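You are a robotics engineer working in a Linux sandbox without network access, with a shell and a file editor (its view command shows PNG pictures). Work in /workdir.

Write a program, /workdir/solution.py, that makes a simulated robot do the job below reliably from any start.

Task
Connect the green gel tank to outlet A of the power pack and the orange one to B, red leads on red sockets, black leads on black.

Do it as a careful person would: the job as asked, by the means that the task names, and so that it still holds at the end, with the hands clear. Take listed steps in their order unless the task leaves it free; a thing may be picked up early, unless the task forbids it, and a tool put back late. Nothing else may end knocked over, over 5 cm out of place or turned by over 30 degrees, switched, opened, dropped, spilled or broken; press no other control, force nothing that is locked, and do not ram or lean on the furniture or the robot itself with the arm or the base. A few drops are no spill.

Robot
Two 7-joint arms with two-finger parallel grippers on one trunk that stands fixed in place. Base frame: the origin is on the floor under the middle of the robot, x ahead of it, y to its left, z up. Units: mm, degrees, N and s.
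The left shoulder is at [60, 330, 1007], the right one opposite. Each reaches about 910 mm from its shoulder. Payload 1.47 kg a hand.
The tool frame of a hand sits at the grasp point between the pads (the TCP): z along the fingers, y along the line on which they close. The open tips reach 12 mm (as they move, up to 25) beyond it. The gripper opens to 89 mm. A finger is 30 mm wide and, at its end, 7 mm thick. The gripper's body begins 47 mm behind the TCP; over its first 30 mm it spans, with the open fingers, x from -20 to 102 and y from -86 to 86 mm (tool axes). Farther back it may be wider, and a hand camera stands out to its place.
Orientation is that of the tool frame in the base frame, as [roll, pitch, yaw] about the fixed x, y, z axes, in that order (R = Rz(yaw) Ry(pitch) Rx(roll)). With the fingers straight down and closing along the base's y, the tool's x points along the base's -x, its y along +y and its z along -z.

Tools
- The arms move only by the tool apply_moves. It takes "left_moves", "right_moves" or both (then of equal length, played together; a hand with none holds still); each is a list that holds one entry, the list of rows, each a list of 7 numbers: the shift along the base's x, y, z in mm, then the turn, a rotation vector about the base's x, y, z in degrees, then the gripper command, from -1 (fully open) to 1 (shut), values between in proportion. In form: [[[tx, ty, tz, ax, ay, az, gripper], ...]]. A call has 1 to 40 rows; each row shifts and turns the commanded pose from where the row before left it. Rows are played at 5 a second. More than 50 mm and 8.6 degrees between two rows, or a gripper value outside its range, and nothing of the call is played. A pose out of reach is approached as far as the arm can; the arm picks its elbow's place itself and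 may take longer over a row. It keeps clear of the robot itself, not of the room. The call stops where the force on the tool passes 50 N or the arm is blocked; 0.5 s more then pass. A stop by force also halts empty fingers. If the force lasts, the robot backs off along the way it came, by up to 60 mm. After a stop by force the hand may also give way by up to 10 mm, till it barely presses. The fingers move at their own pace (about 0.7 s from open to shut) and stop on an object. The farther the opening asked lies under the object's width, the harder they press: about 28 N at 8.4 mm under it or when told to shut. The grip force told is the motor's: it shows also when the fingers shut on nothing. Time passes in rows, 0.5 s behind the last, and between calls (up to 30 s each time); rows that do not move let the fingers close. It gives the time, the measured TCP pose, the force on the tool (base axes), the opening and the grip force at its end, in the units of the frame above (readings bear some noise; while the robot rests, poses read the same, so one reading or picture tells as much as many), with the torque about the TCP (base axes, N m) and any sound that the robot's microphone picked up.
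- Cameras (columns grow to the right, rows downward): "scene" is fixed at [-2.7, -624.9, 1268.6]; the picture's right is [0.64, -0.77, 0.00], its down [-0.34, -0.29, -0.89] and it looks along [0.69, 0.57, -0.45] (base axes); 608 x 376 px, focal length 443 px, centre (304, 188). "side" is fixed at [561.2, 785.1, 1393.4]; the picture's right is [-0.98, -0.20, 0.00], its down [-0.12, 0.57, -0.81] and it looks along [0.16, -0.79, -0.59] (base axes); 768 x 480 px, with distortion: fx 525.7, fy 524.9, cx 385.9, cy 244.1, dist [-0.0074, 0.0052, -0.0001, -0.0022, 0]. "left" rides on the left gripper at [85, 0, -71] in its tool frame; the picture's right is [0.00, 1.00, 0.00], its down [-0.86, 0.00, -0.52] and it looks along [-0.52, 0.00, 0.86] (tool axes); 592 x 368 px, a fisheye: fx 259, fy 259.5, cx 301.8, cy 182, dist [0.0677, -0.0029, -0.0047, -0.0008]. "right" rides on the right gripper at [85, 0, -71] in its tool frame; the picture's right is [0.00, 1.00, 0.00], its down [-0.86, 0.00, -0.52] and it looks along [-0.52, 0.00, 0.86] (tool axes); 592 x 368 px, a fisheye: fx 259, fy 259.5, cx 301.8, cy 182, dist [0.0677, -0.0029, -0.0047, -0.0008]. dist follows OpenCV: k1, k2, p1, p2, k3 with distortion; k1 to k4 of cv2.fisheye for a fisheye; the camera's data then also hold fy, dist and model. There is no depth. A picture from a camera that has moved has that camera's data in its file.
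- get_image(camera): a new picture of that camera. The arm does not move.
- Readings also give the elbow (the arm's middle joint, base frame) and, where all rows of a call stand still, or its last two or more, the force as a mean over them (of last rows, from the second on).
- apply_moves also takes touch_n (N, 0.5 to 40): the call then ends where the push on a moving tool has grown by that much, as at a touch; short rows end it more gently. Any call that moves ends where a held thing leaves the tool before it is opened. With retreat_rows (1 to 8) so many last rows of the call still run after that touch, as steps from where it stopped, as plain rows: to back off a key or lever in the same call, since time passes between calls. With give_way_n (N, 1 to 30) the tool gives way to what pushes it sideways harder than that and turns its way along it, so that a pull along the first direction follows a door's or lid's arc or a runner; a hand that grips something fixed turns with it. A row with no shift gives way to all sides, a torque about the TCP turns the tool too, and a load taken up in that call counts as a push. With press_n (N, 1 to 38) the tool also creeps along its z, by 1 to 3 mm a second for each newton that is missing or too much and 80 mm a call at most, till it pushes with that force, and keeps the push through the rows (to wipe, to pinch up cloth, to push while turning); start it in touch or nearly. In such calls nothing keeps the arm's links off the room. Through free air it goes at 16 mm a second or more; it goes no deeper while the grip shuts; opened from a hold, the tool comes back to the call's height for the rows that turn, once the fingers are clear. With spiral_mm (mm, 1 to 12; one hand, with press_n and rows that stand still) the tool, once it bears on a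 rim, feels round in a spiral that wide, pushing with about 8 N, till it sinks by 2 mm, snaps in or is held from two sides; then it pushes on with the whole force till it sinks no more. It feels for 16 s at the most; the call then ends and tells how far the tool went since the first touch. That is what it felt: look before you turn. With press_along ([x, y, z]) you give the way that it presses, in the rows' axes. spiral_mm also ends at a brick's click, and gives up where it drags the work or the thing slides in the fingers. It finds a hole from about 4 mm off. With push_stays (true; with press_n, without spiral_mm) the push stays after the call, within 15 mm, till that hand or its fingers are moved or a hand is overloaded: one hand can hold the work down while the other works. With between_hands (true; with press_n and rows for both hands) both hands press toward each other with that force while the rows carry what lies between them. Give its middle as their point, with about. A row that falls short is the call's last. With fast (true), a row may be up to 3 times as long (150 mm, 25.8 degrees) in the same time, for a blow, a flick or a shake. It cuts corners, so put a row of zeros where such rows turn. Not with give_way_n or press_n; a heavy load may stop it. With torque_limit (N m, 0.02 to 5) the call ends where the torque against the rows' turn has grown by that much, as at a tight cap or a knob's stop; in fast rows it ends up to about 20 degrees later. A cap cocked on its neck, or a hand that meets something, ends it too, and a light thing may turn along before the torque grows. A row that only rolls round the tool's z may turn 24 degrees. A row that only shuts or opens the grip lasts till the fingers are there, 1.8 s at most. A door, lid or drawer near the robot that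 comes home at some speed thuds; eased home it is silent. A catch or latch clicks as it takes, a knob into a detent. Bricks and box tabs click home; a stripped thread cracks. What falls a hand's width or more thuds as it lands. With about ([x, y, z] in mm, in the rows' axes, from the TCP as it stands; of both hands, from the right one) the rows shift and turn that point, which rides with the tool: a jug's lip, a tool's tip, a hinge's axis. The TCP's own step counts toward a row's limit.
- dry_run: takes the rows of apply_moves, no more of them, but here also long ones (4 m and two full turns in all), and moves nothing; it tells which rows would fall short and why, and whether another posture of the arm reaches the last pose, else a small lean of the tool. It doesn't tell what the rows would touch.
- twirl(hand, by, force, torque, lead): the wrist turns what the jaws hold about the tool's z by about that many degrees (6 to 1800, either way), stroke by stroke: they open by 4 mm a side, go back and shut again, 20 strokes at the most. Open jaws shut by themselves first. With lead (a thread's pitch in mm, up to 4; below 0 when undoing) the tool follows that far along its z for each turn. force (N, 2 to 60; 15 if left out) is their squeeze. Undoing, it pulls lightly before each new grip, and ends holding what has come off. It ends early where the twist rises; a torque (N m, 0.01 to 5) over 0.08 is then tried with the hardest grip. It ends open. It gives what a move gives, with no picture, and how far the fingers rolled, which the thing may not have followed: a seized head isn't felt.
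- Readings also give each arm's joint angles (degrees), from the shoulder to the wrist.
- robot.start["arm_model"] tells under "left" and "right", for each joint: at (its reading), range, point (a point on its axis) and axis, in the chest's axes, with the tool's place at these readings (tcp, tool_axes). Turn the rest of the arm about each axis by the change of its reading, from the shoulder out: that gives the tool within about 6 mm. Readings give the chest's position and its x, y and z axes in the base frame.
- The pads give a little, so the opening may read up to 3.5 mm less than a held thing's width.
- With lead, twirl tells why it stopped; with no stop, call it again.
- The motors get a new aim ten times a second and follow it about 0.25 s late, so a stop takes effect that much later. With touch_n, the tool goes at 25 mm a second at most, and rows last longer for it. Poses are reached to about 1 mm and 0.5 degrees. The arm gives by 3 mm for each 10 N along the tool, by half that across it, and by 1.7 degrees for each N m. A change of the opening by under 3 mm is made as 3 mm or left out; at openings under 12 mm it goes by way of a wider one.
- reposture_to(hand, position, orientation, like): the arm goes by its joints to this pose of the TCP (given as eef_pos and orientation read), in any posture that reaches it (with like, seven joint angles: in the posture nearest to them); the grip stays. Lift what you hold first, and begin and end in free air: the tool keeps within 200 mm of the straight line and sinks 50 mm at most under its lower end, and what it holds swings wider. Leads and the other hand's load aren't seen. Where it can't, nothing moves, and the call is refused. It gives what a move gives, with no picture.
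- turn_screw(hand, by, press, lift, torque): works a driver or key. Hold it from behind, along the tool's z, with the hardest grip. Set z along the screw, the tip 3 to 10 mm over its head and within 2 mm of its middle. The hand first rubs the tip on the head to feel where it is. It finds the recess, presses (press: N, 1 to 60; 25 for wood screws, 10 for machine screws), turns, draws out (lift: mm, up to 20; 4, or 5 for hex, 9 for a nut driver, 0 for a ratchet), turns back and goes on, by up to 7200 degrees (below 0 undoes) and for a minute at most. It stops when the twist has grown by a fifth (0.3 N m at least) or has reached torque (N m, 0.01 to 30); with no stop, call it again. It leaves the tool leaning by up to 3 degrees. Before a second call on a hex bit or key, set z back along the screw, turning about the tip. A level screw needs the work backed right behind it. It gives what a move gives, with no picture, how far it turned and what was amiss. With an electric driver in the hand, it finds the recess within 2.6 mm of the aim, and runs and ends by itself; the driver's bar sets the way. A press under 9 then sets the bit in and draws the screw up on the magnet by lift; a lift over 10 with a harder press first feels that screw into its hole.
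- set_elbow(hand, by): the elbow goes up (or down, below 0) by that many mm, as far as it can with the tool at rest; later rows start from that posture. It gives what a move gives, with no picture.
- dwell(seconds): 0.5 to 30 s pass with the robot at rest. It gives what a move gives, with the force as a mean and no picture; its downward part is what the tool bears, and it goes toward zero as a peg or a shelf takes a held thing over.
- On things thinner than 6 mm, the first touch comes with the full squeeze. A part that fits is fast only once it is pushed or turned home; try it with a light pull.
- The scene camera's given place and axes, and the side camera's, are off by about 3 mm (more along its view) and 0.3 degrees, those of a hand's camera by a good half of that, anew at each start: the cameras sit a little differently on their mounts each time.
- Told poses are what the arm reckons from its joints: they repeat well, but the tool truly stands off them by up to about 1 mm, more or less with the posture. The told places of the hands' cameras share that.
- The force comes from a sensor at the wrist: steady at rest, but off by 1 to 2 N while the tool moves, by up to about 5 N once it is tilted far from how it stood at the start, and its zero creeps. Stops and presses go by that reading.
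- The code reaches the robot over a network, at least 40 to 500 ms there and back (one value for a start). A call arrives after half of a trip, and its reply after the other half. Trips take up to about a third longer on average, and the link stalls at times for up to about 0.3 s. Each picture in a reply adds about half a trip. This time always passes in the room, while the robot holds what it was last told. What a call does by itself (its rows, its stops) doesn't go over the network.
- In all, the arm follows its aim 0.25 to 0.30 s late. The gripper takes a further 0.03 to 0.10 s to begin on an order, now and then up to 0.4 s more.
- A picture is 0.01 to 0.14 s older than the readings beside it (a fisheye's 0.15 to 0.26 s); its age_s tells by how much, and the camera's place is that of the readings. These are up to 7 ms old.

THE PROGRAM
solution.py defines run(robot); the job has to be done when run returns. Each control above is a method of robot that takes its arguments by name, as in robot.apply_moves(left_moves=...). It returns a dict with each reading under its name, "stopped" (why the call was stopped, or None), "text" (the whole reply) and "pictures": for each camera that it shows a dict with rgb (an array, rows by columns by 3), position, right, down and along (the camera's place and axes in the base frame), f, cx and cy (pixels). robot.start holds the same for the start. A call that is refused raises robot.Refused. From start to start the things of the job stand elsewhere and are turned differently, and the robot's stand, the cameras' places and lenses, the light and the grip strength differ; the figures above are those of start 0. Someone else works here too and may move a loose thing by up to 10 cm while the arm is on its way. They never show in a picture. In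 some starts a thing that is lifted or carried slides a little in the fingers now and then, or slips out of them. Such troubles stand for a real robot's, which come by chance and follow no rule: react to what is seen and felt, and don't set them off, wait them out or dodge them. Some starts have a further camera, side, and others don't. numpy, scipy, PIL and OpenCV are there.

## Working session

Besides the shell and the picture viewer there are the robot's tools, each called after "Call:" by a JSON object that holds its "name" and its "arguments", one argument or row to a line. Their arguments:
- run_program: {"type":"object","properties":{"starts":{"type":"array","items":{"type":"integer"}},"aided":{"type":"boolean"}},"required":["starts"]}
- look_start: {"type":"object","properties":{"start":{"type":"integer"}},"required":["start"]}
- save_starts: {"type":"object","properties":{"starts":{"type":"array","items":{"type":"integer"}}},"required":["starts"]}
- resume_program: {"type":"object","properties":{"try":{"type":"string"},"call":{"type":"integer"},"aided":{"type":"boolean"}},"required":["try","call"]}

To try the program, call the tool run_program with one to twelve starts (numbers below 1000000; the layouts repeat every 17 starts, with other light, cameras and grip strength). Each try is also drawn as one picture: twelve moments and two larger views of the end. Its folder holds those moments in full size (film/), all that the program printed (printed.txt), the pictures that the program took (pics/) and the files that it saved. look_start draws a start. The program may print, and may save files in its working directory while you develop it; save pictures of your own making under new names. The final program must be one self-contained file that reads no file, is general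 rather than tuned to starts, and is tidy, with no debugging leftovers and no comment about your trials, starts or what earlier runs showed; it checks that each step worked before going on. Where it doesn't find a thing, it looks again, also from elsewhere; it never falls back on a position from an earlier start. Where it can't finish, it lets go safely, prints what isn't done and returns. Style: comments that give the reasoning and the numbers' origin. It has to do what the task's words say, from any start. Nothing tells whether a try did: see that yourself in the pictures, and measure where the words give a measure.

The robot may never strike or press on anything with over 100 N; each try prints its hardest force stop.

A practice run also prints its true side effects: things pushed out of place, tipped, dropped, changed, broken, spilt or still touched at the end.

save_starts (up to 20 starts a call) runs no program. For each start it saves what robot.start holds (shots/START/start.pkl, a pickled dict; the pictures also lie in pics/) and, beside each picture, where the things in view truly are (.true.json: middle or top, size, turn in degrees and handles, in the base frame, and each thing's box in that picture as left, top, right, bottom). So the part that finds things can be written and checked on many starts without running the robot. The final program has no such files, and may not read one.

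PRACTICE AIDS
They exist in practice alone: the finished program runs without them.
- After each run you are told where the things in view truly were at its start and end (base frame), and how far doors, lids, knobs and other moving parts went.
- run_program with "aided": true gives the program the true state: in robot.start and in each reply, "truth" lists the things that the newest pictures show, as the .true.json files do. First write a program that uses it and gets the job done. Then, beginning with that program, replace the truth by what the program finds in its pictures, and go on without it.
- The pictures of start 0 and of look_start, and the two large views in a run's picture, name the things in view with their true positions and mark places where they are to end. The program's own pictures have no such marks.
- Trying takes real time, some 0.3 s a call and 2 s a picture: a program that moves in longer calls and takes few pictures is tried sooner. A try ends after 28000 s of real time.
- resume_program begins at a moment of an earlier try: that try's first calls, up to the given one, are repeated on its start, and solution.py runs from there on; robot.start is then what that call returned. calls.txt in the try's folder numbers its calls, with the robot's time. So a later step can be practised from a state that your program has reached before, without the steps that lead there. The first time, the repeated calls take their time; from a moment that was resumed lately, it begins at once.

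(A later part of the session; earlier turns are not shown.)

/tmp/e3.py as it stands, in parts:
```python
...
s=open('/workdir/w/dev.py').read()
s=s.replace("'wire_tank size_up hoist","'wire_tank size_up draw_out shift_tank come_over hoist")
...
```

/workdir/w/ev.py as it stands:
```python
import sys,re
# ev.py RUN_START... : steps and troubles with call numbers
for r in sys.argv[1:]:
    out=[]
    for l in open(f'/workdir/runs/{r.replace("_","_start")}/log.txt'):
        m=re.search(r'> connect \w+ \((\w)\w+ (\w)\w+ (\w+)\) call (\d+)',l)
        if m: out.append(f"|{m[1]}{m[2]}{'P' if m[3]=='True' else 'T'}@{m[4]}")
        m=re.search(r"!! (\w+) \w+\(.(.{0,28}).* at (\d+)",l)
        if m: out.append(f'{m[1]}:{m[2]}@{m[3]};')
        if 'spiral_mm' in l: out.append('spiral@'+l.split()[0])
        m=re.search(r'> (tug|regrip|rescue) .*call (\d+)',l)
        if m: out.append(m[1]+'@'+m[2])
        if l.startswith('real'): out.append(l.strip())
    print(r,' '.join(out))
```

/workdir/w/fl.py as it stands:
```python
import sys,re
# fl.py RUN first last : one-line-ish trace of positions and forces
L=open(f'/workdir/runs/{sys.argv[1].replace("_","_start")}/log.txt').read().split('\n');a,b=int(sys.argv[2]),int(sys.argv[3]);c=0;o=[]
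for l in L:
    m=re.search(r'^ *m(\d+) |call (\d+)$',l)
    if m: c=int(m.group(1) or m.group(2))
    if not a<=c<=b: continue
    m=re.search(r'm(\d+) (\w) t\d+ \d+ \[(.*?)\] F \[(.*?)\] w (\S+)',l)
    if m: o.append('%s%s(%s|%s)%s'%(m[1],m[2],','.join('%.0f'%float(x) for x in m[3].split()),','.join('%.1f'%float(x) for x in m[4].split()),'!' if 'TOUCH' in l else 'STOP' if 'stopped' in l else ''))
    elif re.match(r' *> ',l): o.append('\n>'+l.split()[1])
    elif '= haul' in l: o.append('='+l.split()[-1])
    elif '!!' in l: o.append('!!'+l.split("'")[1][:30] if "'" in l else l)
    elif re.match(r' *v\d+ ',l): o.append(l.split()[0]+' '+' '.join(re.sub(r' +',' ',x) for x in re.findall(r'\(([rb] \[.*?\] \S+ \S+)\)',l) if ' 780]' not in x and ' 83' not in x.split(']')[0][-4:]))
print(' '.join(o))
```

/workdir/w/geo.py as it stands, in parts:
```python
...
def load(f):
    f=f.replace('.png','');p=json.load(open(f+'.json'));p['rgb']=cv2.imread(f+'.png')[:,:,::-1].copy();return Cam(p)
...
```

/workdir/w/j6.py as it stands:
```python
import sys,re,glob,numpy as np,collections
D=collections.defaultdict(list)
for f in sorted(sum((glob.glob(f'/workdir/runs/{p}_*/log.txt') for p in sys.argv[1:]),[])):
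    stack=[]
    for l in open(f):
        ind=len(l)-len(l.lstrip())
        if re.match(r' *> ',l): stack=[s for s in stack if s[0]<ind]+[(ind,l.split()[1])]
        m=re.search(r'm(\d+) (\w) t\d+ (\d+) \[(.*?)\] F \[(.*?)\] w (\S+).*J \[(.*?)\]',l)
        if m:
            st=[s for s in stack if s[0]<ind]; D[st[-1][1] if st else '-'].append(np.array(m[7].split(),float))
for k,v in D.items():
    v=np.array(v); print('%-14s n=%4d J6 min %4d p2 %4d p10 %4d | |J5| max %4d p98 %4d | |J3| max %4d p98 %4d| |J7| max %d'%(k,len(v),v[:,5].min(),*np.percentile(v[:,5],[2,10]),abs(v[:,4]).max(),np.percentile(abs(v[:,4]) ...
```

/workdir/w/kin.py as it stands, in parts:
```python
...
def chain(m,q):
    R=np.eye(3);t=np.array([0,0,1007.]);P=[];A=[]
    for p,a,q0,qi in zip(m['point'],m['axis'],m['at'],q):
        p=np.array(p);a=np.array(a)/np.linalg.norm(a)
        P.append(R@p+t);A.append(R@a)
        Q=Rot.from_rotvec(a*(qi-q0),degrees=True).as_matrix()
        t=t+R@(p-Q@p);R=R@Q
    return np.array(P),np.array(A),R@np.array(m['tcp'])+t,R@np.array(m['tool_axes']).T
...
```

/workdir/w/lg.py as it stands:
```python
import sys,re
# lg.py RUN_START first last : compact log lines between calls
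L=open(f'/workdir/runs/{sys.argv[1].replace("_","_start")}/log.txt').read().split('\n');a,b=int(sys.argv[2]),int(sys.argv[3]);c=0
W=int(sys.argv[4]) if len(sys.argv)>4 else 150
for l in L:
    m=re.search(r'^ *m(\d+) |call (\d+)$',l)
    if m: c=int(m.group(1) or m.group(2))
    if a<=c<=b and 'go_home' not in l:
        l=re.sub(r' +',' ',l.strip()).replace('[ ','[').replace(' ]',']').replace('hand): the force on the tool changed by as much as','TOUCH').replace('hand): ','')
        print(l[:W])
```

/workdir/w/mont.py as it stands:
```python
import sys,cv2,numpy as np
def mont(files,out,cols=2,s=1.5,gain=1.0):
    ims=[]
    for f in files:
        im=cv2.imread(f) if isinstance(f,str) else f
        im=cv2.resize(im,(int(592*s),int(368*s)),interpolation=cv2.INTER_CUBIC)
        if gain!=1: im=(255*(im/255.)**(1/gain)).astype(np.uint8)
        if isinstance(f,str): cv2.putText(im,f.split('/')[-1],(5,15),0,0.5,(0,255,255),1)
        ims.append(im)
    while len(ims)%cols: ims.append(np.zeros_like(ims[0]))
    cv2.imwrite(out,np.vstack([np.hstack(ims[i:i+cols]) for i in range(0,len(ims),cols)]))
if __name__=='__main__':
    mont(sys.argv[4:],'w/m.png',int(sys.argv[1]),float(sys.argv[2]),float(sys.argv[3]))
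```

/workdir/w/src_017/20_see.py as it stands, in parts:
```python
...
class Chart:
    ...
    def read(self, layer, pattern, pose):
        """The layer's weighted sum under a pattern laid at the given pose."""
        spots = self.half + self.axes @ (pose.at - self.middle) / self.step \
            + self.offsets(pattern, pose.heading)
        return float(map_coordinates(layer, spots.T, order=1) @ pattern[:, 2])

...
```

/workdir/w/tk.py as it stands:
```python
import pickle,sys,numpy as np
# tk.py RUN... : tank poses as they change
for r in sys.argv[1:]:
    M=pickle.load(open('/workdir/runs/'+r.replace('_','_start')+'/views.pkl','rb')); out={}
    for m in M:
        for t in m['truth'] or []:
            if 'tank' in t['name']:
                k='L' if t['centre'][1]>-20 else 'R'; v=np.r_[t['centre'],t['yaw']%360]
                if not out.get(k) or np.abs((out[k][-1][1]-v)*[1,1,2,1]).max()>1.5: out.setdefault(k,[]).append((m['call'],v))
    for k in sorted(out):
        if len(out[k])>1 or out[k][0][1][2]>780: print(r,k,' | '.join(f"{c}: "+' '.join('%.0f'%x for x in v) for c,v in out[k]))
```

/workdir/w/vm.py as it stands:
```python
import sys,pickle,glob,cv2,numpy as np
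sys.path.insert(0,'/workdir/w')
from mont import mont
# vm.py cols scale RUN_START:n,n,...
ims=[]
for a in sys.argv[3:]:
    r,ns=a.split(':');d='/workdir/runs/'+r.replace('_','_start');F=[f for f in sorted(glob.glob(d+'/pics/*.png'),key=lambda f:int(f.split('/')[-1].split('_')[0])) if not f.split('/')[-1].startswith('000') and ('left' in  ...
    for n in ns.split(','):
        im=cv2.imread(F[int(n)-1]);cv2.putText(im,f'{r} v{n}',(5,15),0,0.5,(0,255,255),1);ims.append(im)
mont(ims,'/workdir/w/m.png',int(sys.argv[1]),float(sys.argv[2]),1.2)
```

```bash
cd /workdir
python3 w/ev.py 017_51007 017_51014 017_51015; python3 w/j6.py 017
```

```text
017_51007 |grT@21 spiral@m55 |grP@66 |gbT@138 spiral@m172 |gbP@185 |obT@237 haul:the right arm was stopped: s@272; withdraw:the right arm was stopped: s@339; let_go:the right arm was stopped: s@340; |obP@342 |orT@400 grasp:the fingers shut on no plug'@421; |orP@475 real 2404.84
017_51014 |grT@22 spiral@m72 |grP@86 |gbT@156 |gbP@199 |obT@255 |obP@298 |orT@350 |orP@391 approach:the pin is not seen between @416; real 2323.50
017_51015 |grT@21 |grP@66 |gbT@127 |gbP@170 |obT@223 carry_to_tank:the lead stays caught')@296; |obP@367 close_look:the plug is not where it was@372; close_look:the plug is not where it was@379; close_look:the plug is not where it was@386; close_look:the plug is not where it was@394; |orT@396 |orP@436 |obP@488 close_look:the plug is not where it was@493; close_look:the plug is not where it was@500; close_look:the plug is not where it was@507; close_look:the plug is not where it was@515; real 2362.25
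-              n= 120 J6 min   22 p2   22 p10   23 | |J5| max   39 p98   31 | |J3| max   55 p98   51| |J7| max 170
feel_height    n=  36 J6 min   46 p2   46 p10   46 | |J5| max   15 p98   14 | |J3| max   19 p98   18| |J7| max 30
close_look     n= 210 J6 min   40 p2   40 p10   44 | |J5| max   34 p98   23 | |J3| max   40 p98   27| |J7| max 132
straddle       n= 411 J6 min   16 p2   33 p10   37 | |J5| max   32 p98   18 | |J3| max   33 p98   25| |J7| max 98
grasp          n= 235 J6 min   16 p2   33 p10   36 | |J5| max   32 p98   25 | |J3| max   32 p98   29| |J7| max 98
lift_off       n=  77 J6 min   48 p2   49 p10   51 | |J5| max   29 p98   16 | |J3| max   32 p98   24| |J7| max 96
come_over      n= 250 J6 min    5 p2   12 p10   27 | |J5| max  124 p98  117 | |J3| max   86 p98   82| |J7| max 158
approach       n= 275 J6 min    4 p2   13 p10   38 | |J5| max  125 p98  120 | |J3| max   87 p98   80| |J7| max 164
enter          n= 668 J6 min    8 p2   10 p10   30 | |J5| max  126 p98  121 | |J3| max   82 p98   81| |J7| max 167
push_home      n= 868 J6 min    8 p2   12 p10   33 | |J5| max  126 p98  123 | |J3| max   81 p98   80| |J7| max 169
connect        n=  95 J6 min    9 p2   11 p10   35 | |J5| max  125 p98  121 | |J3| max   81 p98   79| |J7| max 169
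withdraw       n= 283 J6 min    9 p2   21 p10   46 | |J5| max  120 p98  113 | |J3| max  146 p98   78| |J7| max 169
carry_to_pack  n= 212 J6 min   54 p2   60 p10   63 | |J5| max   22 p98   14 | |J3| max   39 p98   30| |J7| max 160
hoist          n= 128 J6 min   45 p2   46 p10   52 | |J5| max   22 p98   18 | |J3| max   28 p98   27| |J7| max 30
hold_pack      n= 235 J6 min   16 p2   17 p10   18 | |J5| max   49 p98   46 | |J3| max   38 p98   35| |J7| max 72
release_pack   n= 141 J6 min   16 p2   17 p10   18 | |J5| max   48 p98   46 | |J3| max   47 p98   39| |J7| max 73
draw_out       n= 433 J6 min   14 p2   15 p10   19 | |J5| max   19 p98   16 | |J3| max   12 p98   12| |J7| max 24
lay_out        n=  24 J6 min   14 p2   22 p10   34 | |J5| max   42 p98   42 | |J3| max  136 p98  135| |J7| max 151
let_go         n=  27 J6 min    8 p2   26 p10   46 | |J5| max   57 p98   50 | |J3| max  131 p98  131| |J7| max 156
recover        n=  13 J6 min   46 p2   46 p10   46 | |J5| max   40 p98   36 | |J3| max   68 p98   66| |J7| max 18
spot_plug      n=  11 J6 min   46 p2   46 p10   46 | |J5| max    8 p98    7 | |J3| max   30 p98   29| |J7| max 8
size_up        n=   1 J6 min   46 p2   46 p10   46 | |J5| max    3 p98    3 | |J3| max    5 p98    5| |J7| max 5
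unhook         n=   2 J6 min   33 p2   33 p10   36 | |J5| max   17 p98   16 | |J3| max   17 p98   16| |J7| max 79
shift_tank     n=  10 J6 min   16 p2   16 p10   16 | |J5| max   31 p98   31 | |J3| max   21 p98   20| |J7| max 27
carry_to_tank  n=   3 J6 min   46 p2   46 p10   46 | |J5| max   18 p98   18 | |J3| max   29 p98   28| |J7| max 17
```

```bash
cd /workdir && python3 w/lg.py 017_51007 262 345 135 | grep -v "^= find\|^held\|^< " | awk 'NR<26 || NR>60' | sed 's/stopped in row/STOP/' | cut -c1-135 | head -90
```

```text
m262 r t631 2 [717.9 -227.5 914.5] F [-0.7 1.8 0.5] w 11.0 J [-42 50 50 89 28 49 -35]
m263 r t633 5 [717.9 -227.4 914.4] F [-0.9 1.7 0.2] w 11.0 J [-42 50 50 89 28 49 -35]
m264 r t634 2 [725.6 -234.6 921.2] F [-1.2 1.5 0.1] w 11.0 J [-40 51 49 85 27 52 -33]
m265 r t637 8 [725.9 -234.6 920.9] F [-0.2 2.7 2.3] w 11.0 J [-62 74 78 108 34 16 -100] TOUCH
m266 r t639 5 [726. -233.9 921.8] F [-0.6 3.2 2.] w 11.0 J [-62 74 78 108 34 16 -100]
m267 r t640 2 [728.6 -226.7 930.9] F [-0.9 3.1 1.9] w 11.0 J [-62 74 78 107 34 15 -100]
m268 r t642 5 [728.6 -226.9 930.7] F [-0.9 2.9 2.5] w 11.0 J [-62 74 78 107 34 15 -100]
m269 r t644 2 [725.9 -234.4 923.8] F [-0.6 2.9 3.9] w 11.0 J [-64 81 81 108 31 13 -109]
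m270 r t645 12 [728.3 -230.6 929.3] F [-0.4 3.2 2.5] w 11.0 J [-64 82 82 109 30 12 -110] STOP 3 (right the arm was blocked (f
m271 r t647 5 [728.6 -231. 929.7] F [-0.6 3.3 2.5] w 11.0 J [-64 82 82 108 30 12 -110]
m272 r t648 2 [730.6 -232.1 932.3] F [-0.7 3.4 2.6] w 11.0 J [-64 82 82 108 30 13 -110] STOP 2 (right the arm was blocked (fo
!! haul Trouble('the right arm was stopped: STOP 2 (right the arm was blocked (forearm on something outside); the commanded p
> recover right black call 272
> lay_out right black call 272
m273 r t650 1 [730.7 -231.6 932.1] F [-0.6 3.2 2.5] w 11.0 J [-63 82 81 107 30 14 -110]
m274 r t654 13 [647.5 -256.8 929.9] F [-0.9 2. 0.8] w 11.0 J [-67 44 69 116 37 34 -61] TOUCH
m275 r t656 5 [647.4 -257. 929.9] F [-0.9 1.9 0.9] w 11.0 J [-67 44 69 116 37 34 -61]
m276 r t658 2 [646.4 -264.7 920.9] F [-0.6 1.9 0.8] w 11.0 J [-68 47 69 115 36 34 -64]
m277 r t659 5 [646.5 -264.6 921.1] F [-0.9 1.9 1.2] w 11.0 J [-68 47 69 115 36 34 -64]
m278 r t662 4 [611.9 -264.9 931.] F [-0.7 1.5 0.1] w 11.0 J [-66 36 64 114 34 48 -42]
m279 r t665 7 [564.5 -249.8 948.3] F [0.3 0.9 1.1] w 11.0 J [-67 -11 72 130 35 36 -21] TOUCH
m280 r t667 5 [564.6 -252.4 947.8] F [0.4 0.2 1.] w 11.0 J [-67 -11 72 130 35 36 -21]
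m281 r t668 2 [571.4 -259.3 954.6] F [0.3 0.6 1.3] w 11.0 J [-71 -12 76 129 29 36 -16]
m282 r t670 5 [571.3 -259.3 954.5] F [0.4 0.5 1.4] w 11.0 J [-71 -12 76 129 29 36 -16]
m283 r t672 3 [552.8 -250.8 951.2] F [0.1 0.5 1.5] w 11.0 J [-67 -21 74 132 29 37 -11]
> carry_to_tank right (orange black False) call 306
> come_over right (orange black False) call 306
m307 r t741 16 [728.7 -229.5 921.1] F [0.5 0. 1.5] w 11.0 J [3 29 8 92 -10 39 16]
= haul right ([727.8 -229.8 921.2] (0 20 0)) -> True
v44 right (r [641 99 780] 89 90) (b [642 141 780] 88 91) (b [619 -272 746] -53 90) (b [729 -230 901] -99 70) (r [629 -366 746] -91 90) 
m309 r t745 7 [728. -231. 922.5] F [-0.9 1.4 0.3] w 11.0 J [-35 47 41 84 35 54 -38] TOUCH
m310 r t747 5 [727.8 -230.9 922.3] F [-0.8 1.5 0.3] w 11.0 J [-35 47 41 84 35 54 -38]
m311 r t748 2 [721.2 -223. 916.3] F [-0.4 1.7 0.4] w 11.0 J [-36 46 42 87 37 52 -39]
m312 r t750 5 [721.2 -223.1 916.3] F [-0.5 1.6 0.6] w 11.0 J [-36 46 42 87 37 52 -39]
m313 r t752 2 [727.3 -230.4 920.7] F [-0.7 1.6 1.1] w 11.0 J [-35 47 41 84 36 54 -37]
m314 r t754 8 [727.6 -232.3 921.] F [-1. 3. 2.3] w 11.0 J [-59 65 71 105 57 23 -118] TOUCH
m315 r t756 5 [727.9 -232. 921.4] F [-0.4 3. 2.6] w 11.0 J [-58 65 71 105 56 23 -117]
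m316 r t757 2 [728.4 -222.5 930.1] F [-0.9 2.7 2.7] w 11.0 J [-58 63 71 105 57 22 -115]
m317 r t759 5 [728.3 -222.8 930.] F [-0.5 2.6 2.5] w 11.0 J [-58 63 71 105 57 22 -115]
m318 r t761 2 [728.3 -231.3 921.6] F [-0.5 3.2 2.9] w 11.0 J [-60 70 74 105 57 21 -126]
m319 r t766 12 [726.5 -121.7 927.5] F [-0.4 3.4 3.] w 11.0 J [-51 87 86 104 61 5 -148]
= haul right ([727.7 -230.9 921.2] (0 20 55)) ([727.7 -230.9 921.2] (0 80 55)) ([727.7 -120.9 928.1] (0 90 55)) -> True
> approach right (orange black False) call 319
m320 r t768 2 [727.6 -120. 927.4] F [-0.6 3.7 2.8] w 11.0 J [-51 89 87 104 60 4 -150]
m321 r t770 5 [727.7 -120.6 882.7] F [-0.8 3.3 3.] w 11.0 J [-50 91 83 102 60 8 -153]
v45 right (r [571 257 835] -142 0) (r [641 99 780] 89 90) (b [642 141 780] 88 91) (b [721 255 834] -154 0) (b [636 -270 746] 15 90) (b 
> enter right v45 [735.7 -105.5 822.2] [-0. -0. -1.] call 322
m323 r t772 3 [730.5 -125.2 868.7] F [-0.6 3.9 3.4] w 11.0 J [-50 92 82 101 59 9 -153]
m324 r t776 16 [729.9 -124.3 857.4] F [-0.2 3.5 4.1] w 11.0 J [-50 93 81 100 59 9 -154] TOUCH
m325 r t778 5 [725.5 -120.1 866.7] F [-0.6 3.2 3.] w 11.0 J [-50 93 82 102 59 8 -154]
m326 r t779 2 [725.7 -120.6 862.8] F [-0.7 3.5 3.] w 11.0 J [-50 94 82 101 59 8 -155]
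m327 r t780 2 [725.9 -120.6 859.4] F [-0.9 3.4 2.6] w 11.0 J [-50 93 81 101 58 9 -154]
m328 r t782 5 [725.2 -120.2 853.6] F [1. 4.2 1.8] w 11.0 J [-50 95 82 101 59 8 -155] TOUCH
> push_home right [735.9 -105.2 821.5] [-0. -0. -1.] [-0.9 3.4 2.6 -0.3 0.2 -0.4] call 328
m329 r t784 3 [725.3 -120.4 852.] F [-2.6 3.1 7.4] w 11.0 J [-50 95 81 101 58 9 -155]
m330 r t785 3 [725.6 -120.5 851.8] F [-1. 2.8 7.8] w 11.0 J [-50 95 81 101 58 9 -154]
m331 r t787 3 [725.1 -120.3 848.5] F [0.6 4.3 7.] w 11.0 J [-50 95 81 101 58 9 -155]
m332 r t788 3 [725.4 -120.2 847.4] F [-0.5 3.4 10.7] w 11.0 J [-50 95 81 100 58 9 -155]
m333 r t790 3 [725.3 -120.2 847.] F [-0.7 3.4 12.1] w 11.0 J [-50 95 81 100 58 9 -155]
m334 r t791 3 [725.5 -120.2 846.5] F [-0.9 2.7 13.3] w 11.0 J [-50 95 81 100 58 9 -155]
m335 r t793 3 [725.6 -120.3 843.1] F [0.4 4.9 14.5] w 11.0 J [-50 95 81 100 58 9 -155] snap
m336 r t794 3 [725.4 -120.1 843.] F [-0.1 3.9 1.2] w 11.0 J [-50 95 81 100 58 8 -155]
m337 r t796 3 [725.3 -120.3 842.9] F [-2.2 3.9 1.1] w 11.0 J [-50 96 81 100 57 9 -155]
m338 r t797 1 [726.2 -120.1 843.2] F [-0.4 3.6 2.8] w 22.0 J [-50 96 81 100 57 9 -155]
> withdraw right (orange black False) call 338
m339 r t799 5 [712.1 -123.8 847.9] F [-0.4 3.5 3.2] w 22.0 J [-52 95 81 104 57 9 -155] STOP 4 (right the arm was blocked (for
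!! withdraw Trouble('the right arm was stopped: STOP 4 (right the arm was blocked (forearm on something outside); the command
> recover right black call 339
> lay_out right black call 339
> let_go right call 339
m340 r t800 5 [695.7 -120.6 850.2] F [-0.6 3.5 2.4] w 22.0 J [-54 96 81 107 57 8 -156] STOP 3 (right the arm was blocked (for
!! let_go Trouble('the right arm was stopped: STOP 3 (right the arm was blocked (forearm on something outside); the commanded
m341 r t806 22 [552.9 -248.8 1031.7] F [0.4 0.4 1.6] w 22.0 J [-70 -35 68 122 40 57 -18]
= unwind right [552.8 -249.3 1031.2] (0 20 0) -> None
> connect right (orange black True) call 342
> spot_plug right black call 342
v46 right (b [637 -269 746] 14 90) (b [735 -101 836] -70 1) (r [630 -365 746] -85 90) (r [639 -379 746] -95 90)
> pick_up right ([637.8 -269.6 747.2] 104.13 black 0.91 0.00 0) call 343
> close_look right ([637.8 -269.6 747.2] 104.13 black 0.91 0.00 0) call 343
m344 r t816 17 [644.1 -294. 863.2] F [0.2 0.3 0.7] w 22.0 J [3 28 0 97 0 55 -101]
v47 right (r [641 99 780] 89 90) (b [637 -269 746] 14 90) (b [735 -101 836] -70 1) (r [630 -365 746] -85 90) (r [639 -379 746] -95 90)
```

```bash
cd /workdir && cat > w/el.py <<'E'
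import sys,re,glob,pickle,numpy as np
sys.path.insert(0,'/workdir/w'); from kin import chain
np.set_printoptions(precision=0,suppress=True,linewidth=200)
M=pickle.load(open(sorted(glob.glob('/workdir/shots/*/start.pkl'))[0],'rb'))['arm_model']
if __name__=='__main__':
  for f in sorted(sum((glob.glob(f'/workdir/runs/{p}_*/log.txt') for p in sys.argv[1:]),[])):
    L=open(f).read().split('\n'); out=[]
    for i,l in enumerate(L):
        m=re.match(r' *> push_home (\w+) \[(.*?)\] \[(.*?)\]',l)
        if m and '-1.' in m[3]:
            q=np.array(re.search(r'J \[(.*?)\]',L[i+1])[1].split(),float)
            P,A,p,R=chain(M[m[1]],q)
            out.append('%s %s J%s elb%s wr%s'%(m[1][0],p[:2],q,P[3],P[5]))
    print(f.split('/')[3][4:]); print('   '+'\n   '.join(re.sub(r'[ .]+',' ',o) for o in out))
E
python3 w/el.py 017 | head -64; python3 - <<'E'
import sys; sys.path.insert(0,'/workdir/w')
from el import *
for k in ('point','axis','at','range'): print(k, np.array(M['right'][k]).round(2).tolist())
E
```

```text
start51003
   l [596 230 ] J[ -20 34 7 128 109 80 -165 ] elb[ 257 395 1221 ] wr[437 419 920 ]
   l [744 238 ] J[ -59 88 74 98 44 23 -137 ] elb[ 254 555 1003 ] wr[559 410 907 ]
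   r [ 719 -167 ] J[ -42 63 51 101 94 42 -163 ] elb[ 292 -484 1111 ] wr[ 557 -355 919 ]
   r [ 565 -170 ] J[ -4 30 -1 136 120 83 -167 ] elb[ 251 -344 1234 ] wr[ 409 -360 921 ]
start51005
   l [581 183 ] J[ 3 32 -10 133 120 87 -164 ] elb[ 259 329 1228 ] wr[421 373 920 ]
   l [732 178 ] J[ -54 86 74 100 59 19 -149 ] elb[ 273 538 1013 ] wr[560 359 918 ]
   r [ 731 -216 ] J[ -44 62 48 98 87 46 -155 ] elb[ 285 -493 1114 ] wr[ 563 -400 920 ]
   r [ 582 -224 ] J[ -17 32 4 131 110 82 -165 ] elb[ 252 -385 1228 ] wr[ 424 -415 923 ]
start51006
   l [586 180 ] J[ -11 31 5 132 117 79 -166 ] elb[ 253 363 1231 ] wr[428 370 927 ]
   l [735 160 ] J[ -54 96 80 101 44 11 -142 ] elb[273 535 967 ] wr[555 335 906 ]
   r [ 728 -210 ] J[ -57 82 71 101 59 24 -147 ] elb[ 261 -548 1031 ] wr[ 554 -390 919 ]
   r [ 576 -207 ] J[ -16 32 5 132 111 82 -165 ] elb[ 253 -381 1228 ] wr[ 422 -401 921 ]
start51007
   l [564 278 ] J[ -15 32 -7 132 105 90 -164 ] elb[ 251 388 1228 ] wr[403 467 921 ]
   l [710 272 ] J[ -51 61 47 101 81 50 -153 ] elb[ 262 518 1118 ] wr[540 454 914 ]
   r [ 722 -115 ] J[ -50 95 81 101 58 9 -155 ] elb[ 287 -520 973 ] wr[ 556 -301 918 ]
   r [ 572 -131 ] J[ 3 29 -2 135 125 81 -166 ] elb[ 248 -322 1238 ] wr[ 417 -323 930 ]
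start51008
   l [555 180 ] J[ -4 28 -3 138 118 84 -167 ] elb[ 243 346 1241 ] wr[400 372 928 ]
   l [707 188 ] J[ -50 66 58 104 85 37 -160 ] elb[ 273 515 1101 ] wr[546 376 928 ]
   r [ 724 -225 ] J[ -43 58 44 100 90 50 -156 ] elb[ 281 -486 1130 ] wr[ 556 -409 925 ]
   r [ 577 -216 ] J[ -13 30 1 133 112 83 -165 ] elb[ 247 -372 1234 ] wr[ 418 -406 930 ]
start51009
   l [579 162 ] J[ -8 30 4 133 118 80 -166 ] elb[ 251 353 1235 ] wr[425 356 930 ]
   l [734 189 ] J[ -58 97 80 103 35 11 -135 ] elb[257 548 962 ] wr[546 357 902 ]
   r [ 746 -232 ] J[ -47 68 53 94 78 42 -150 ] elb[ 284 -509 1088 ] wr[ 574 -413 914 ]
   r [ 597 -227 ] J[ -30 35 18 128 107 74 -166 ] elb[ 249 -420 1218 ] wr[ 438 -416 922 ]
start51010
   l [557 173 ] J[ -3 30 -3 137 119 85 -168 ] elb[ 252 343 1235 ] wr[403 366 919 ]
   l [706 159 ] J[ -53 78 69 104 77 25 -161 ] elb[ 274 533 1050 ] wr[547 350 925 ]
   r [ 732 -223 ] J[ -44 61 47 98 87 47 -155 ] elb[ 283 -492 1118 ] wr[ 563 -406 923 ]
   r [ 576 -216 ] J[ -23 32 11 132 109 79 -166 ] elb[ 247 -398 1228 ] wr[ 421 -409 923 ]
start51011
   l [596 179 ] J[ -16 34 10 129 115 78 -166 ] elb[ 261 378 1221 ] wr[440 373 919 ]
   l [748 166 ] J[ -40 66 53 94 87 39 -157 ] elb[ 302 478 1097 ] wr[582 352 928 ]
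   r [ 719 -236 ] J[ -41 56 39 101 93 54 -156 ] elb[ 282 -479 1137 ] wr[ 549 -419 917 ]
   r [ 571 -215 ] J[ -14 30 2 134 112 83 -166 ] elb[ 247 -375 1235 ] wr[ 413 -405 927 ]
start51013
   l [556 180 ] J[ 7 30 -14 138 121 90 -166 ] elb[ 251 319 1235 ] wr[398 371 921 ]
   l [708 178 ] J[ -32 52 34 104 103 57 -161 ] elb[ 294 442 1153 ] wr[545 367 919 ]
   r [ 746 -214 ] J[ -47 69 56 95 79 38 -153 ] elb[ 286 -508 1085 ] wr[ 574 -395 920 ]
   r [ 594 -226 ] J[ -34 36 22 128 105 72 -166 ] elb[ 246 -432 1215 ] wr[ 438 -417 921 ]
start51014
   l [569 175 ] J[ 1 31 -7 135 120 86 -165 ] elb[ 256 333 1231 ] wr[412 366 919 ]
   l [721 171 ] J[ -52 78 68 101 73 26 -157 ] elb[ 277 529 1049 ] wr[557 359 922 ]
   r [ 750 -203 ] J[ -48 74 61 94 74 33 -152 ] elb[ 287 -514 1063 ] wr[ 578 -383 916 ]
   r [ 600 -219 ] J[ -26 34 15 128 109 76 -165 ] elb[ 251 -408 1222 ] wr[ 440 -409 926 ]
start51015
   l [562 162 ] J[ 10 30 -14 137 123 88 -164 ] elb[ 250 309 1235 ] wr[405 353 923 ]
   l [716 170 ] J[ -34 55 39 102 101 51 -161 ] elb[ 297 450 1142 ] wr[553 356 921 ]
   r [ 726 -216 ] J[ -60 88 75 103 52 19 -145 ] elb[ 251 -559 1004 ] wr[ 545 -390 913 ]
   r [ 575 -230 ] J[ -26 32 12 132 107 79 -166 ] elb[ 243 -407 1228 ] wr[ 418 -422 924 ]
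start51016
   l [591 222 ] J[ -26 34 14 129 108 77 -165 ] elb[ 251 409 1221 ] wr[434 413 922 ]
   l [743 216 ] J[ -34 57 35 95 95 55 -154 ] elb[ 300 456 1131 ] wr[573 399 917 ]
   r [ 731 -175 ] J[ -39 62 47 98 94 45 -160 ] elb[ 298 -474 1113 ] wr[ 566 -361 916 ]
   r [ 577 -169 ] J[ -15 31 10 133 116 78 -168 ] elb[ 251 -372 1232 ] wr[ 424 -364 926 ]
point [[60.0, -330.0, 0.0], [60.0, -330.0, 0.0], [2.9, -417.9, 273.6], [42.2, -388.0, 291.4], [312.1, -175.9, 365.6], [312.1, -175.9, 365.6], [370.6, -127.3, 268.6]]
axis [[0.0, 0.0, 1.0], [-0.84, 0.54, 0.0], [-0.19, -0.3, 0.93], [-0.63, 0.77, 0.11], [0.77, 0.64, -0.01], [-0.64, 0.77, 0.0], [-0.0, 0.0, -1.0]]
at [56.98, -20.96, -18.55, 110.44, -6.46, 89.5, -140.31]
range [[-175.0, 175.0], [-116.0, 118.0], [-175.0, 175.0], [-3.0, 181.0], [-175.0, 175.0], [-95.0, 178.0], [-175.0, 175.0]]
```

```bash
cd /workdir && cat > w/ez.py <<'E'
import sys,re,glob,numpy as np,collections
sys.path.insert(0,'/workdir/w'); from el import *
D=collections.defaultdict(list)
for f in sorted(sum((glob.glob(f'/workdir/runs/{p}_*/log.txt') for p in sys.argv[1:]),[])):
    stack=[]
    for l in open(f):
        ind=len(l)-len(l.lstrip())
        if re.match(r' *> ',l): stack=[s for s in stack if s[0]<ind]+[(ind,l.split()[1])]
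        m=re.search(r'm(\d+) (\w) t\d+ (\d+) \[(.*?)\] F \[(.*?)\] w (\S+).*J \[(.*?)\]',l)
        if m:
            st=[s for s in stack if s[0]<ind]; q=np.array(m[7].split(),float)
            P=chain(M['left' if m[2]=='l' else 'right'],q)[0]
            D[st[-1][1] if st else '-'].append((P[3][2],f.split('/')[3][9:],m[1],P[3],q))
for k,v in D.items():
    z=np.array([x[0] for x in v]); b=min(v,key=lambda x:x[0])
    print('%-13s n=%4d z p2 %4d p10 %4d p50 %4d | min'%(k,len(v),*np.percentile(z,[2,10,50])),re.sub(r'[ .]+',' ',str(b[1:]).replace('array','').replace(',','')))
E
python3 w/ez.py 017; python3 w/lg.py 017_51006 0 999 135 | grep -A5 "> withdraw" | grep -v "^> \|^--\|haul" | cut -c1-20,60-130 | head -40
```

```text
-             n= 120 z p2 1243 p10 1258 p50 1300 | min ('51011' '2' ([ 99 -532 1223 ]) ([ 89 -49 -54 110 -39 100 -142 ]))
feel_height   n=  36 z p2 1155 p10 1160 p50 1177 | min ('51006' '19' ([ 292 -217 1156 ]) ([ 28 50 -10 61 9 69 18 ]))
close_look    n= 210 z p2 1115 p10 1195 p50 1253 | min ('51015' '506' ([ 342 -334 1102 ]) ([ -7 63 35 44 -31 80 -121 ]))
straddle      n= 411 z p2 1169 p10 1197 p50 1227 | min ('51015' '274' ([ 343 -399 1070 ]) ([-19 69 31 47 -31 68 -79 ]))
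grasp         n= 235 z p2 1117 p10 1189 p50 1216 | min ('51015' '277' ([ 341 -404 1070 ]) ([-20 69 31 47 -31 68 -80 ]))
lift_off      n=  77 z p2 1139 p10 1177 p50 1213 | min ('51015' '281' ([ 337 -386 1100 ]) ([-17 63 32 45 -29 76 -79 ]))
come_over     n= 250 z p2 1040 p10 1115 p50 1241 | min ('51009' '163' ([ 260 551 1013 ]) ([ -58 88 85 107 40 9 -130 ]))
approach      n= 275 z p2 1018 p10 1131 p50 1225 | min ('51009' '165' ([259 550 980 ]) ([ -58 94 83 105 38 9 -134 ]))
enter         n= 668 z p2  974 p10 1062 p50 1197 | min ('51009' '176' ([257 548 957 ]) ([ -58 98 80 104 35 10 -136 ]))
push_home     n= 868 z p2  973 p10 1061 p50 1186 | min ('51009' '178' ([257 548 957 ]) ([ -58 98 80 104 35 11 -135 ]))
connect       n=  95 z p2  968 p10 1066 p50 1185 | min ('51009' '185' ([257 548 957 ]) ([ -58 98 80 103 34 11 -135 ]))
withdraw      n= 283 z p2 1026 p10 1139 p50 1231 | min ('51009' '186' ([225 574 966 ]) ([ -66 96 78 110 34 13 -135 ]))
carry_to_pack n= 212 z p2 1137 p10 1159 p50 1277 | min ('51013' '320' ([ 330 -325 1132 ]) ([ 1 55 0 43 0 72 1 ]))
hoist         n= 128 z p2 1132 p10 1146 p50 1182 | min ('51005' '85' ([ 318 243 1127 ]) ([ 18 56 3 46 -12 55 24 ]))
hold_pack     n= 235 z p2 1142 p10 1153 p50 1173 | min ('51007' '219' ([ 320 -265 1137 ]) ([ 9 55 27 74 0 20 -36 ]))
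release_pack  n= 141 z p2 1142 p10 1156 p50 1178 | min ('51007' '231' ([ 319 -260 1137 ]) ([ 10 55 27 74 0 21 -36 ]))
draw_out      n= 433 z p2 1123 p10 1137 p50 1189 | min ('51016' '89' ([ 339 305 1109 ]) ([ 7 60 -10 45 9 55 -1 ]))
lay_out       n=  24 z p2 1060 p10 1095 p50 1198 | min ('51007' '273' ([ 238 -566 1040 ]) ([ -63 82 81 107 30 14 -110 ]))
let_go        n=  27 z p2 1024 p10 1082 p50 1137 | min ('51007' '340' ([ 273 -535 968 ]) ([ -54 96 81 107 57 8 -156 ]))
recover       n=  13 z p2 1265 p10 1288 p50 1303 | min ('51007' '341' ([ 54 -171 1258 ]) ([-70 -35 68 122 40 57 -18 ]))
spot_plug     n=  11 z p2 1276 p10 1276 p50 1278 | min ('51015' '383' ([ 179 -374 1276 ]) ([-32 16 30 95 -8 51 0 ]))
size_up       n=   1 z p2 1304 p10 1304 p50 1304 | min ('51014' '21' ([ 51 336 1304 ]) ([ 9 -12 -5 126 -3 46 5 ]))
unhook        n=   2 z p2 1111 p10 1116 p50 1141 | min ('51015' '251' ([ 333 -387 1110 ]) ([-15 60 17 55 -17 66 -79 ]))
shift_tank    n=  10 z p2 1195 p10 1195 p50 1208 | min ('51015' '259' ([ 291 -328 1195 ]) ([ -3 41 16 94 -30 20 25 ]))
carry_to_tank n=   3 z p2 1185 p10 1185 p50 1185 | min ('51015' '296' ([ 292 -386 1185 ]) ([-19 44 26 77 -18 47 -8 ]))
m60 l t128 5 [558.8  [-14 31 2 136 112 84 -168]
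m61 l t132 11 [513.4-21 16 -4 144 99 88 -160]
m62 l t137 20 [556.1 J [-25 -12 27 125 6 46 0]
m134 l t277 5 [631. 11 50 31 70 -25 67 -134]
m135 l t282 10 [630.[12 45 33 61 -23 79 -136]
m136 l t288 31 [559.J [-18 -11 20 124 4 46 1]
m177 l t363 5 [709.4J [-62 94 78 107 43 14 -141]
m178 l t367 11 [662.J [-77 82 80 120 45 19 -135]
m179 l t372 20 [554.7 J [-137 13 144 124 -14 48 15]
= unwind left [555.6
m233 l t490 5 [629.8 [22 40 7 80 -5 59 -147]
m234 l t494 10 [629.J [22 36 8 70 -5 74 -147]
m235 l t501 30 [558. J [8 -10 -4 124 -3 46 6]
m278 r t572 5 [701.4 [-64 80 69 106 58 27 -148]
m279 r t577 11 [655.J [-79 69 72 117 57 33 -140]
m280 r t582 20 [559. J [-85 -39 68 121 48 62 -35]
= unwind right [558.
m333 r t698 5 [632.4[14 40 16 82 -11 59 -151]
m334 r t703 10 [632. [14 35 17 74 -11 72 -152]
m335 r t710 31 [557.J [-7 -11 5 125 2 46 -2]
m372 r t776 5 [553.5J [-20 30 2 135 106 85 -166]
m373 r t781 11 [507.J [-26 17 -5 142 94 90 -159]
m374 r t785 20 [558.J [-26 -11 23 124 8 46 -7]
m423 r t896 5 [633.7 [2 39 26 87 -18 58 -151]
m424 r t900 10 [634. 33 28 79 -16 71 -153]
m425 r t907 32 [555. [-17 -12 15 125 5 46 -6]
real 1895.99
```

```bash
cd /workdir && python3 w/fl.py 017_51015 245 372 | sed 's/r \[ 65[0-9] -39[0-9] 746\] -67 90//g; s/r \[ 669 -439 746\] -67 90//g' | cut -c1-700 | grep -v "^>enter\|^>push_home\|^>straddle"; python3 w/tk.py 017_51015; python3 w/lg.py 017_51015 223 400 | grep "^v[0-9]" | cut -d' ' -f1 | tr '\n' ' '
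```

```text
245r(802,-277,850|-1.6,0.6,-2.2) 246r(813,-278,861|-1.8,0.7,-2.7) 247r(822,-280,871|-1.6,1.0,-2.8) 248r(833,-282,881|-1.6,1.1,-2.9) 249r(842,-284,888|-2.7,1.4,-4.2) 
>unhook 250r(784,-299,824|0.5,0.2,-0.1) 251r(755,-401,795|0.6,0.9,-0.1) =True 
>let_go 252r(755,-402,796|0.6,0.9,0.0) 253r(756,-402,769|0.7,0.6,1.1)! 254r(756,-401,770|-0.1,0.2,0.5) 255r(756,-402,819|0.4,0.7,0.0) 
>shift_tank 256r(544,-344,1031|0.3,0.4,-0.5) v39 b [ 758 -410 749] 6 75 b [ 577 -349 746] -65 90 r [ 648 -399 746] -75 90 r [ 672 -437 746] -65 90 258r(754,-191,856|0.0,0.2,-0.2) 259r(754,-190,830|-0.2,-0.1,1.0)! 260r(754,-190,832|0.4,0.4,0.0) 261r(754,-191,832|0.7,-0.5,-0.1) 262r(754,-191,848|-1.1,0.1,-9.5) 263r(728,-195,853|4.9,0.9,-4.3) 264r(724,-195,832|4.1,0.4,-2.4) 265r(724,-195,833|0.2,0.3,-0.4) 266r(688,-200,887|0.1,0.4,-0.3) 
>pick_up 
>close_look 267r(751,-426,862|0.3,0.6,0.2) v40 b [ 772 -416 746] 171 89 b [ 577 -349 746] -65 90 r [ 648 -399 746] -75 90 r [ 672 -437 746] -65 90 269r(639,-427,842|0.4,0.7,0.0) v41 b [ 772 -416 746] 171 89 b [ 577 -349 746] -65 90 r [ 648 -399 746] -75 90 r [ 672 -437 746] -65 90 
>grasp 
>carry_to_tank 
>come_over 282r(757,-340,899|-0.1,1.3,-1.6)! 283r(757,-341,898|-0.2,1.1,-2.1) 284r(754,-339,887|0.5,1.0,-0.7) 285r(754,-339,886|0.3,0.8,-0.9) =False 286r(754,-339,886|0.2,0.8,-0.8) 
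>hoist 287r(776,-324,896|-0.9,1.3,-2.6)! 288r(776,-324,896|-0.7,1.3,-2.5) 289r(771,-322,886|0.1,0.5,-1.1) 290r(771,-322,886|0.1,0.5,-0.9) =False 291r(771,-321,886|0.0,0.6,-0.8) 
>hoist 292r(777,-326,894|-0.4,1.3,-2.4)! 293r(777,-326,893|-0.5,1.4,-2.3) 294r(773,-322,884|0.3,0.7,-0.7) 295r(773,-322,884|0.3,0.6,-0.6) =False 296r(773,-322,883|0.1,0.5,-0.7) !!the lead stays caught 
>recover 
>lay_out 297r(773,-321,898|-0.6,1.4,-2.6)! 298r(773,-321,898|-0.7,1.2,-2.4) 299r(769,-317,888|0.1,0.6,-0.7) 300r(769,-317,888|0.2,0.5,-0.8) =False 
>let_go 301r(770,-316,888|0.3,0.8,-0.3) 302r(770,-316,772|0.2,1.3,1.8)! 303r(769,-316,771|0.4,0.6,0.1) 304r(769,-316,821|0.4,0.7,0.0) 305r(544,-345,1031|0.5,0.5,-0.2) 
>spot_plug v43 b [ 796 -336 750] 135 104 b [ 576 -349 746] -66 90 r [ 648 -399 746] -75 90 r [ 674 -436 746] -67 90 
>pick_up 
>close_look 307r(556,-356,862|0.5,0.5,0.0) v44 b [ 796 -336 750] 135 104 b [ 576 -349 746] -66 90 r [ 648 -399 746] -75 90 r [ 674 -436 746] -67 90 309r(604,-477,841|0.3,0.5,-0.1) v45 b [ 796 -336 750] 135 104 b [ 576 -349 746] -66 90 r [ 648 -399 746] -75 90 r [ 674 -436 746] -67 90 
>grasp 
>lift_off 
>draw_out 318r(670,-288,800|0.1,0.3,-0.4) 319r(682,-287,806|0.1,0.4,-0.2) 320r(693,-284,810|0.2,0.2,-0.4) 321r(705,-281,816|0.2,0.2,-0.2) 322r(718,-280,821|0.4,0.3,-0.3) 323r(729,-277,826|0.2,0.2,-0.3) 324r(742,-275,832|0.3,0.3,-0.4) 325r(753,-273,838|0.2,0.3,-0.3) 326r(766,-270,845|0.4,0.3,-0.5) 327r(778,-268,850|0.3,0.2,-0.4) 328r(790,-269,859|0.2,0.2,-0.4) 329r(801,-269,866|0.1,0.3,-0.3) 330r(812,-271,876|0.0,0.4,-0.4) 331r(823,-271,882|0.3,0.3,-0.4) 332r(834,-272,891|0.1,0.6,-0.3) 333r(833,-272,904|-0.1,0.3,-0.5) 334r(833,-272,917|0.0,0.4,-0.3) 335r(830,-272,929|0.3,0.3,-0.4) 336r(831,-272,943|0.3,0.3,-0.8) 337r(829,-272,956|0.2,0.4,-0.7) 
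>carry_to_tank 
>come_over 338r(722,-320,920|0.4,0.4,-0.6) =True v47 b [ 823 -239 748] -142 96 b [ 724 -321 900] -90 70 r [ 648 -399 746] -75 90 r [ 674 -436 746] -67 90 340r(724,-320,922|0.1,0.3,-0.4) 341r(723,-321,920|-0.3,-0.2,-0.7) 342r(723,-210,926|-0.3,-0.2,-0.6) =True 
>approach 343r(723,-210,926|-0.3,-0.4,-0.7) 344r(723,-211,881|-0.5,-0.2,-0.3) v48 b [ 818 -225 746] -133 90 b [ 734 -195 874] -35 0 r [ 648 -399 746] -75 90 r [ 674 -436 746] -67 90 
>withdraw 364r(696,-246,843|-0.2,-0.5,-0.4) 365r(651,-312,911|-0.3,-0.2,-0.6) =True 366r(544,-345,1030|0.2,0.4,0.0) 
>connect 
>spot_plug v49 b [ 816 -225 749] -124 100 r [ 648 -399 746] -75 90 r [ 674 -436 746] -67 90 369r(684,-384,1030|0.2,0.4,-0.3) v50 b [ 816 -225 749] -124 100 r [ 648 -399 746] -75 90 r [ 674 -436 746] -67 90 
>pick_up 
>close_look 371r(757,-246,862|0.5,0.3,0.2) v51 b [ 816 -226 750] -120 104 r [ 648 -399 746] -75 90 r [ 674 -436 746] -67 90 !!the plug is not where it was s 
>recover 
>lay_out 
>let_go
017_51015 R 5: 686 -206 781 184 | 257: 688 -201 781 188 | 268: 659 -205 781 188
v35 v36 v37 v38 v39 v40 v41 v42 v43 v44 v45 v46 v47 v48 v49 v50 v51 v52 v53 v54 v55 v56 v57 v58 v59 v60 v61 v62 v63 
```

```bash
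cd /workdir && python3 w/vm.py 3 1.0 017_51015:39,40,41,42,43,50
```

```text
(no output)
```

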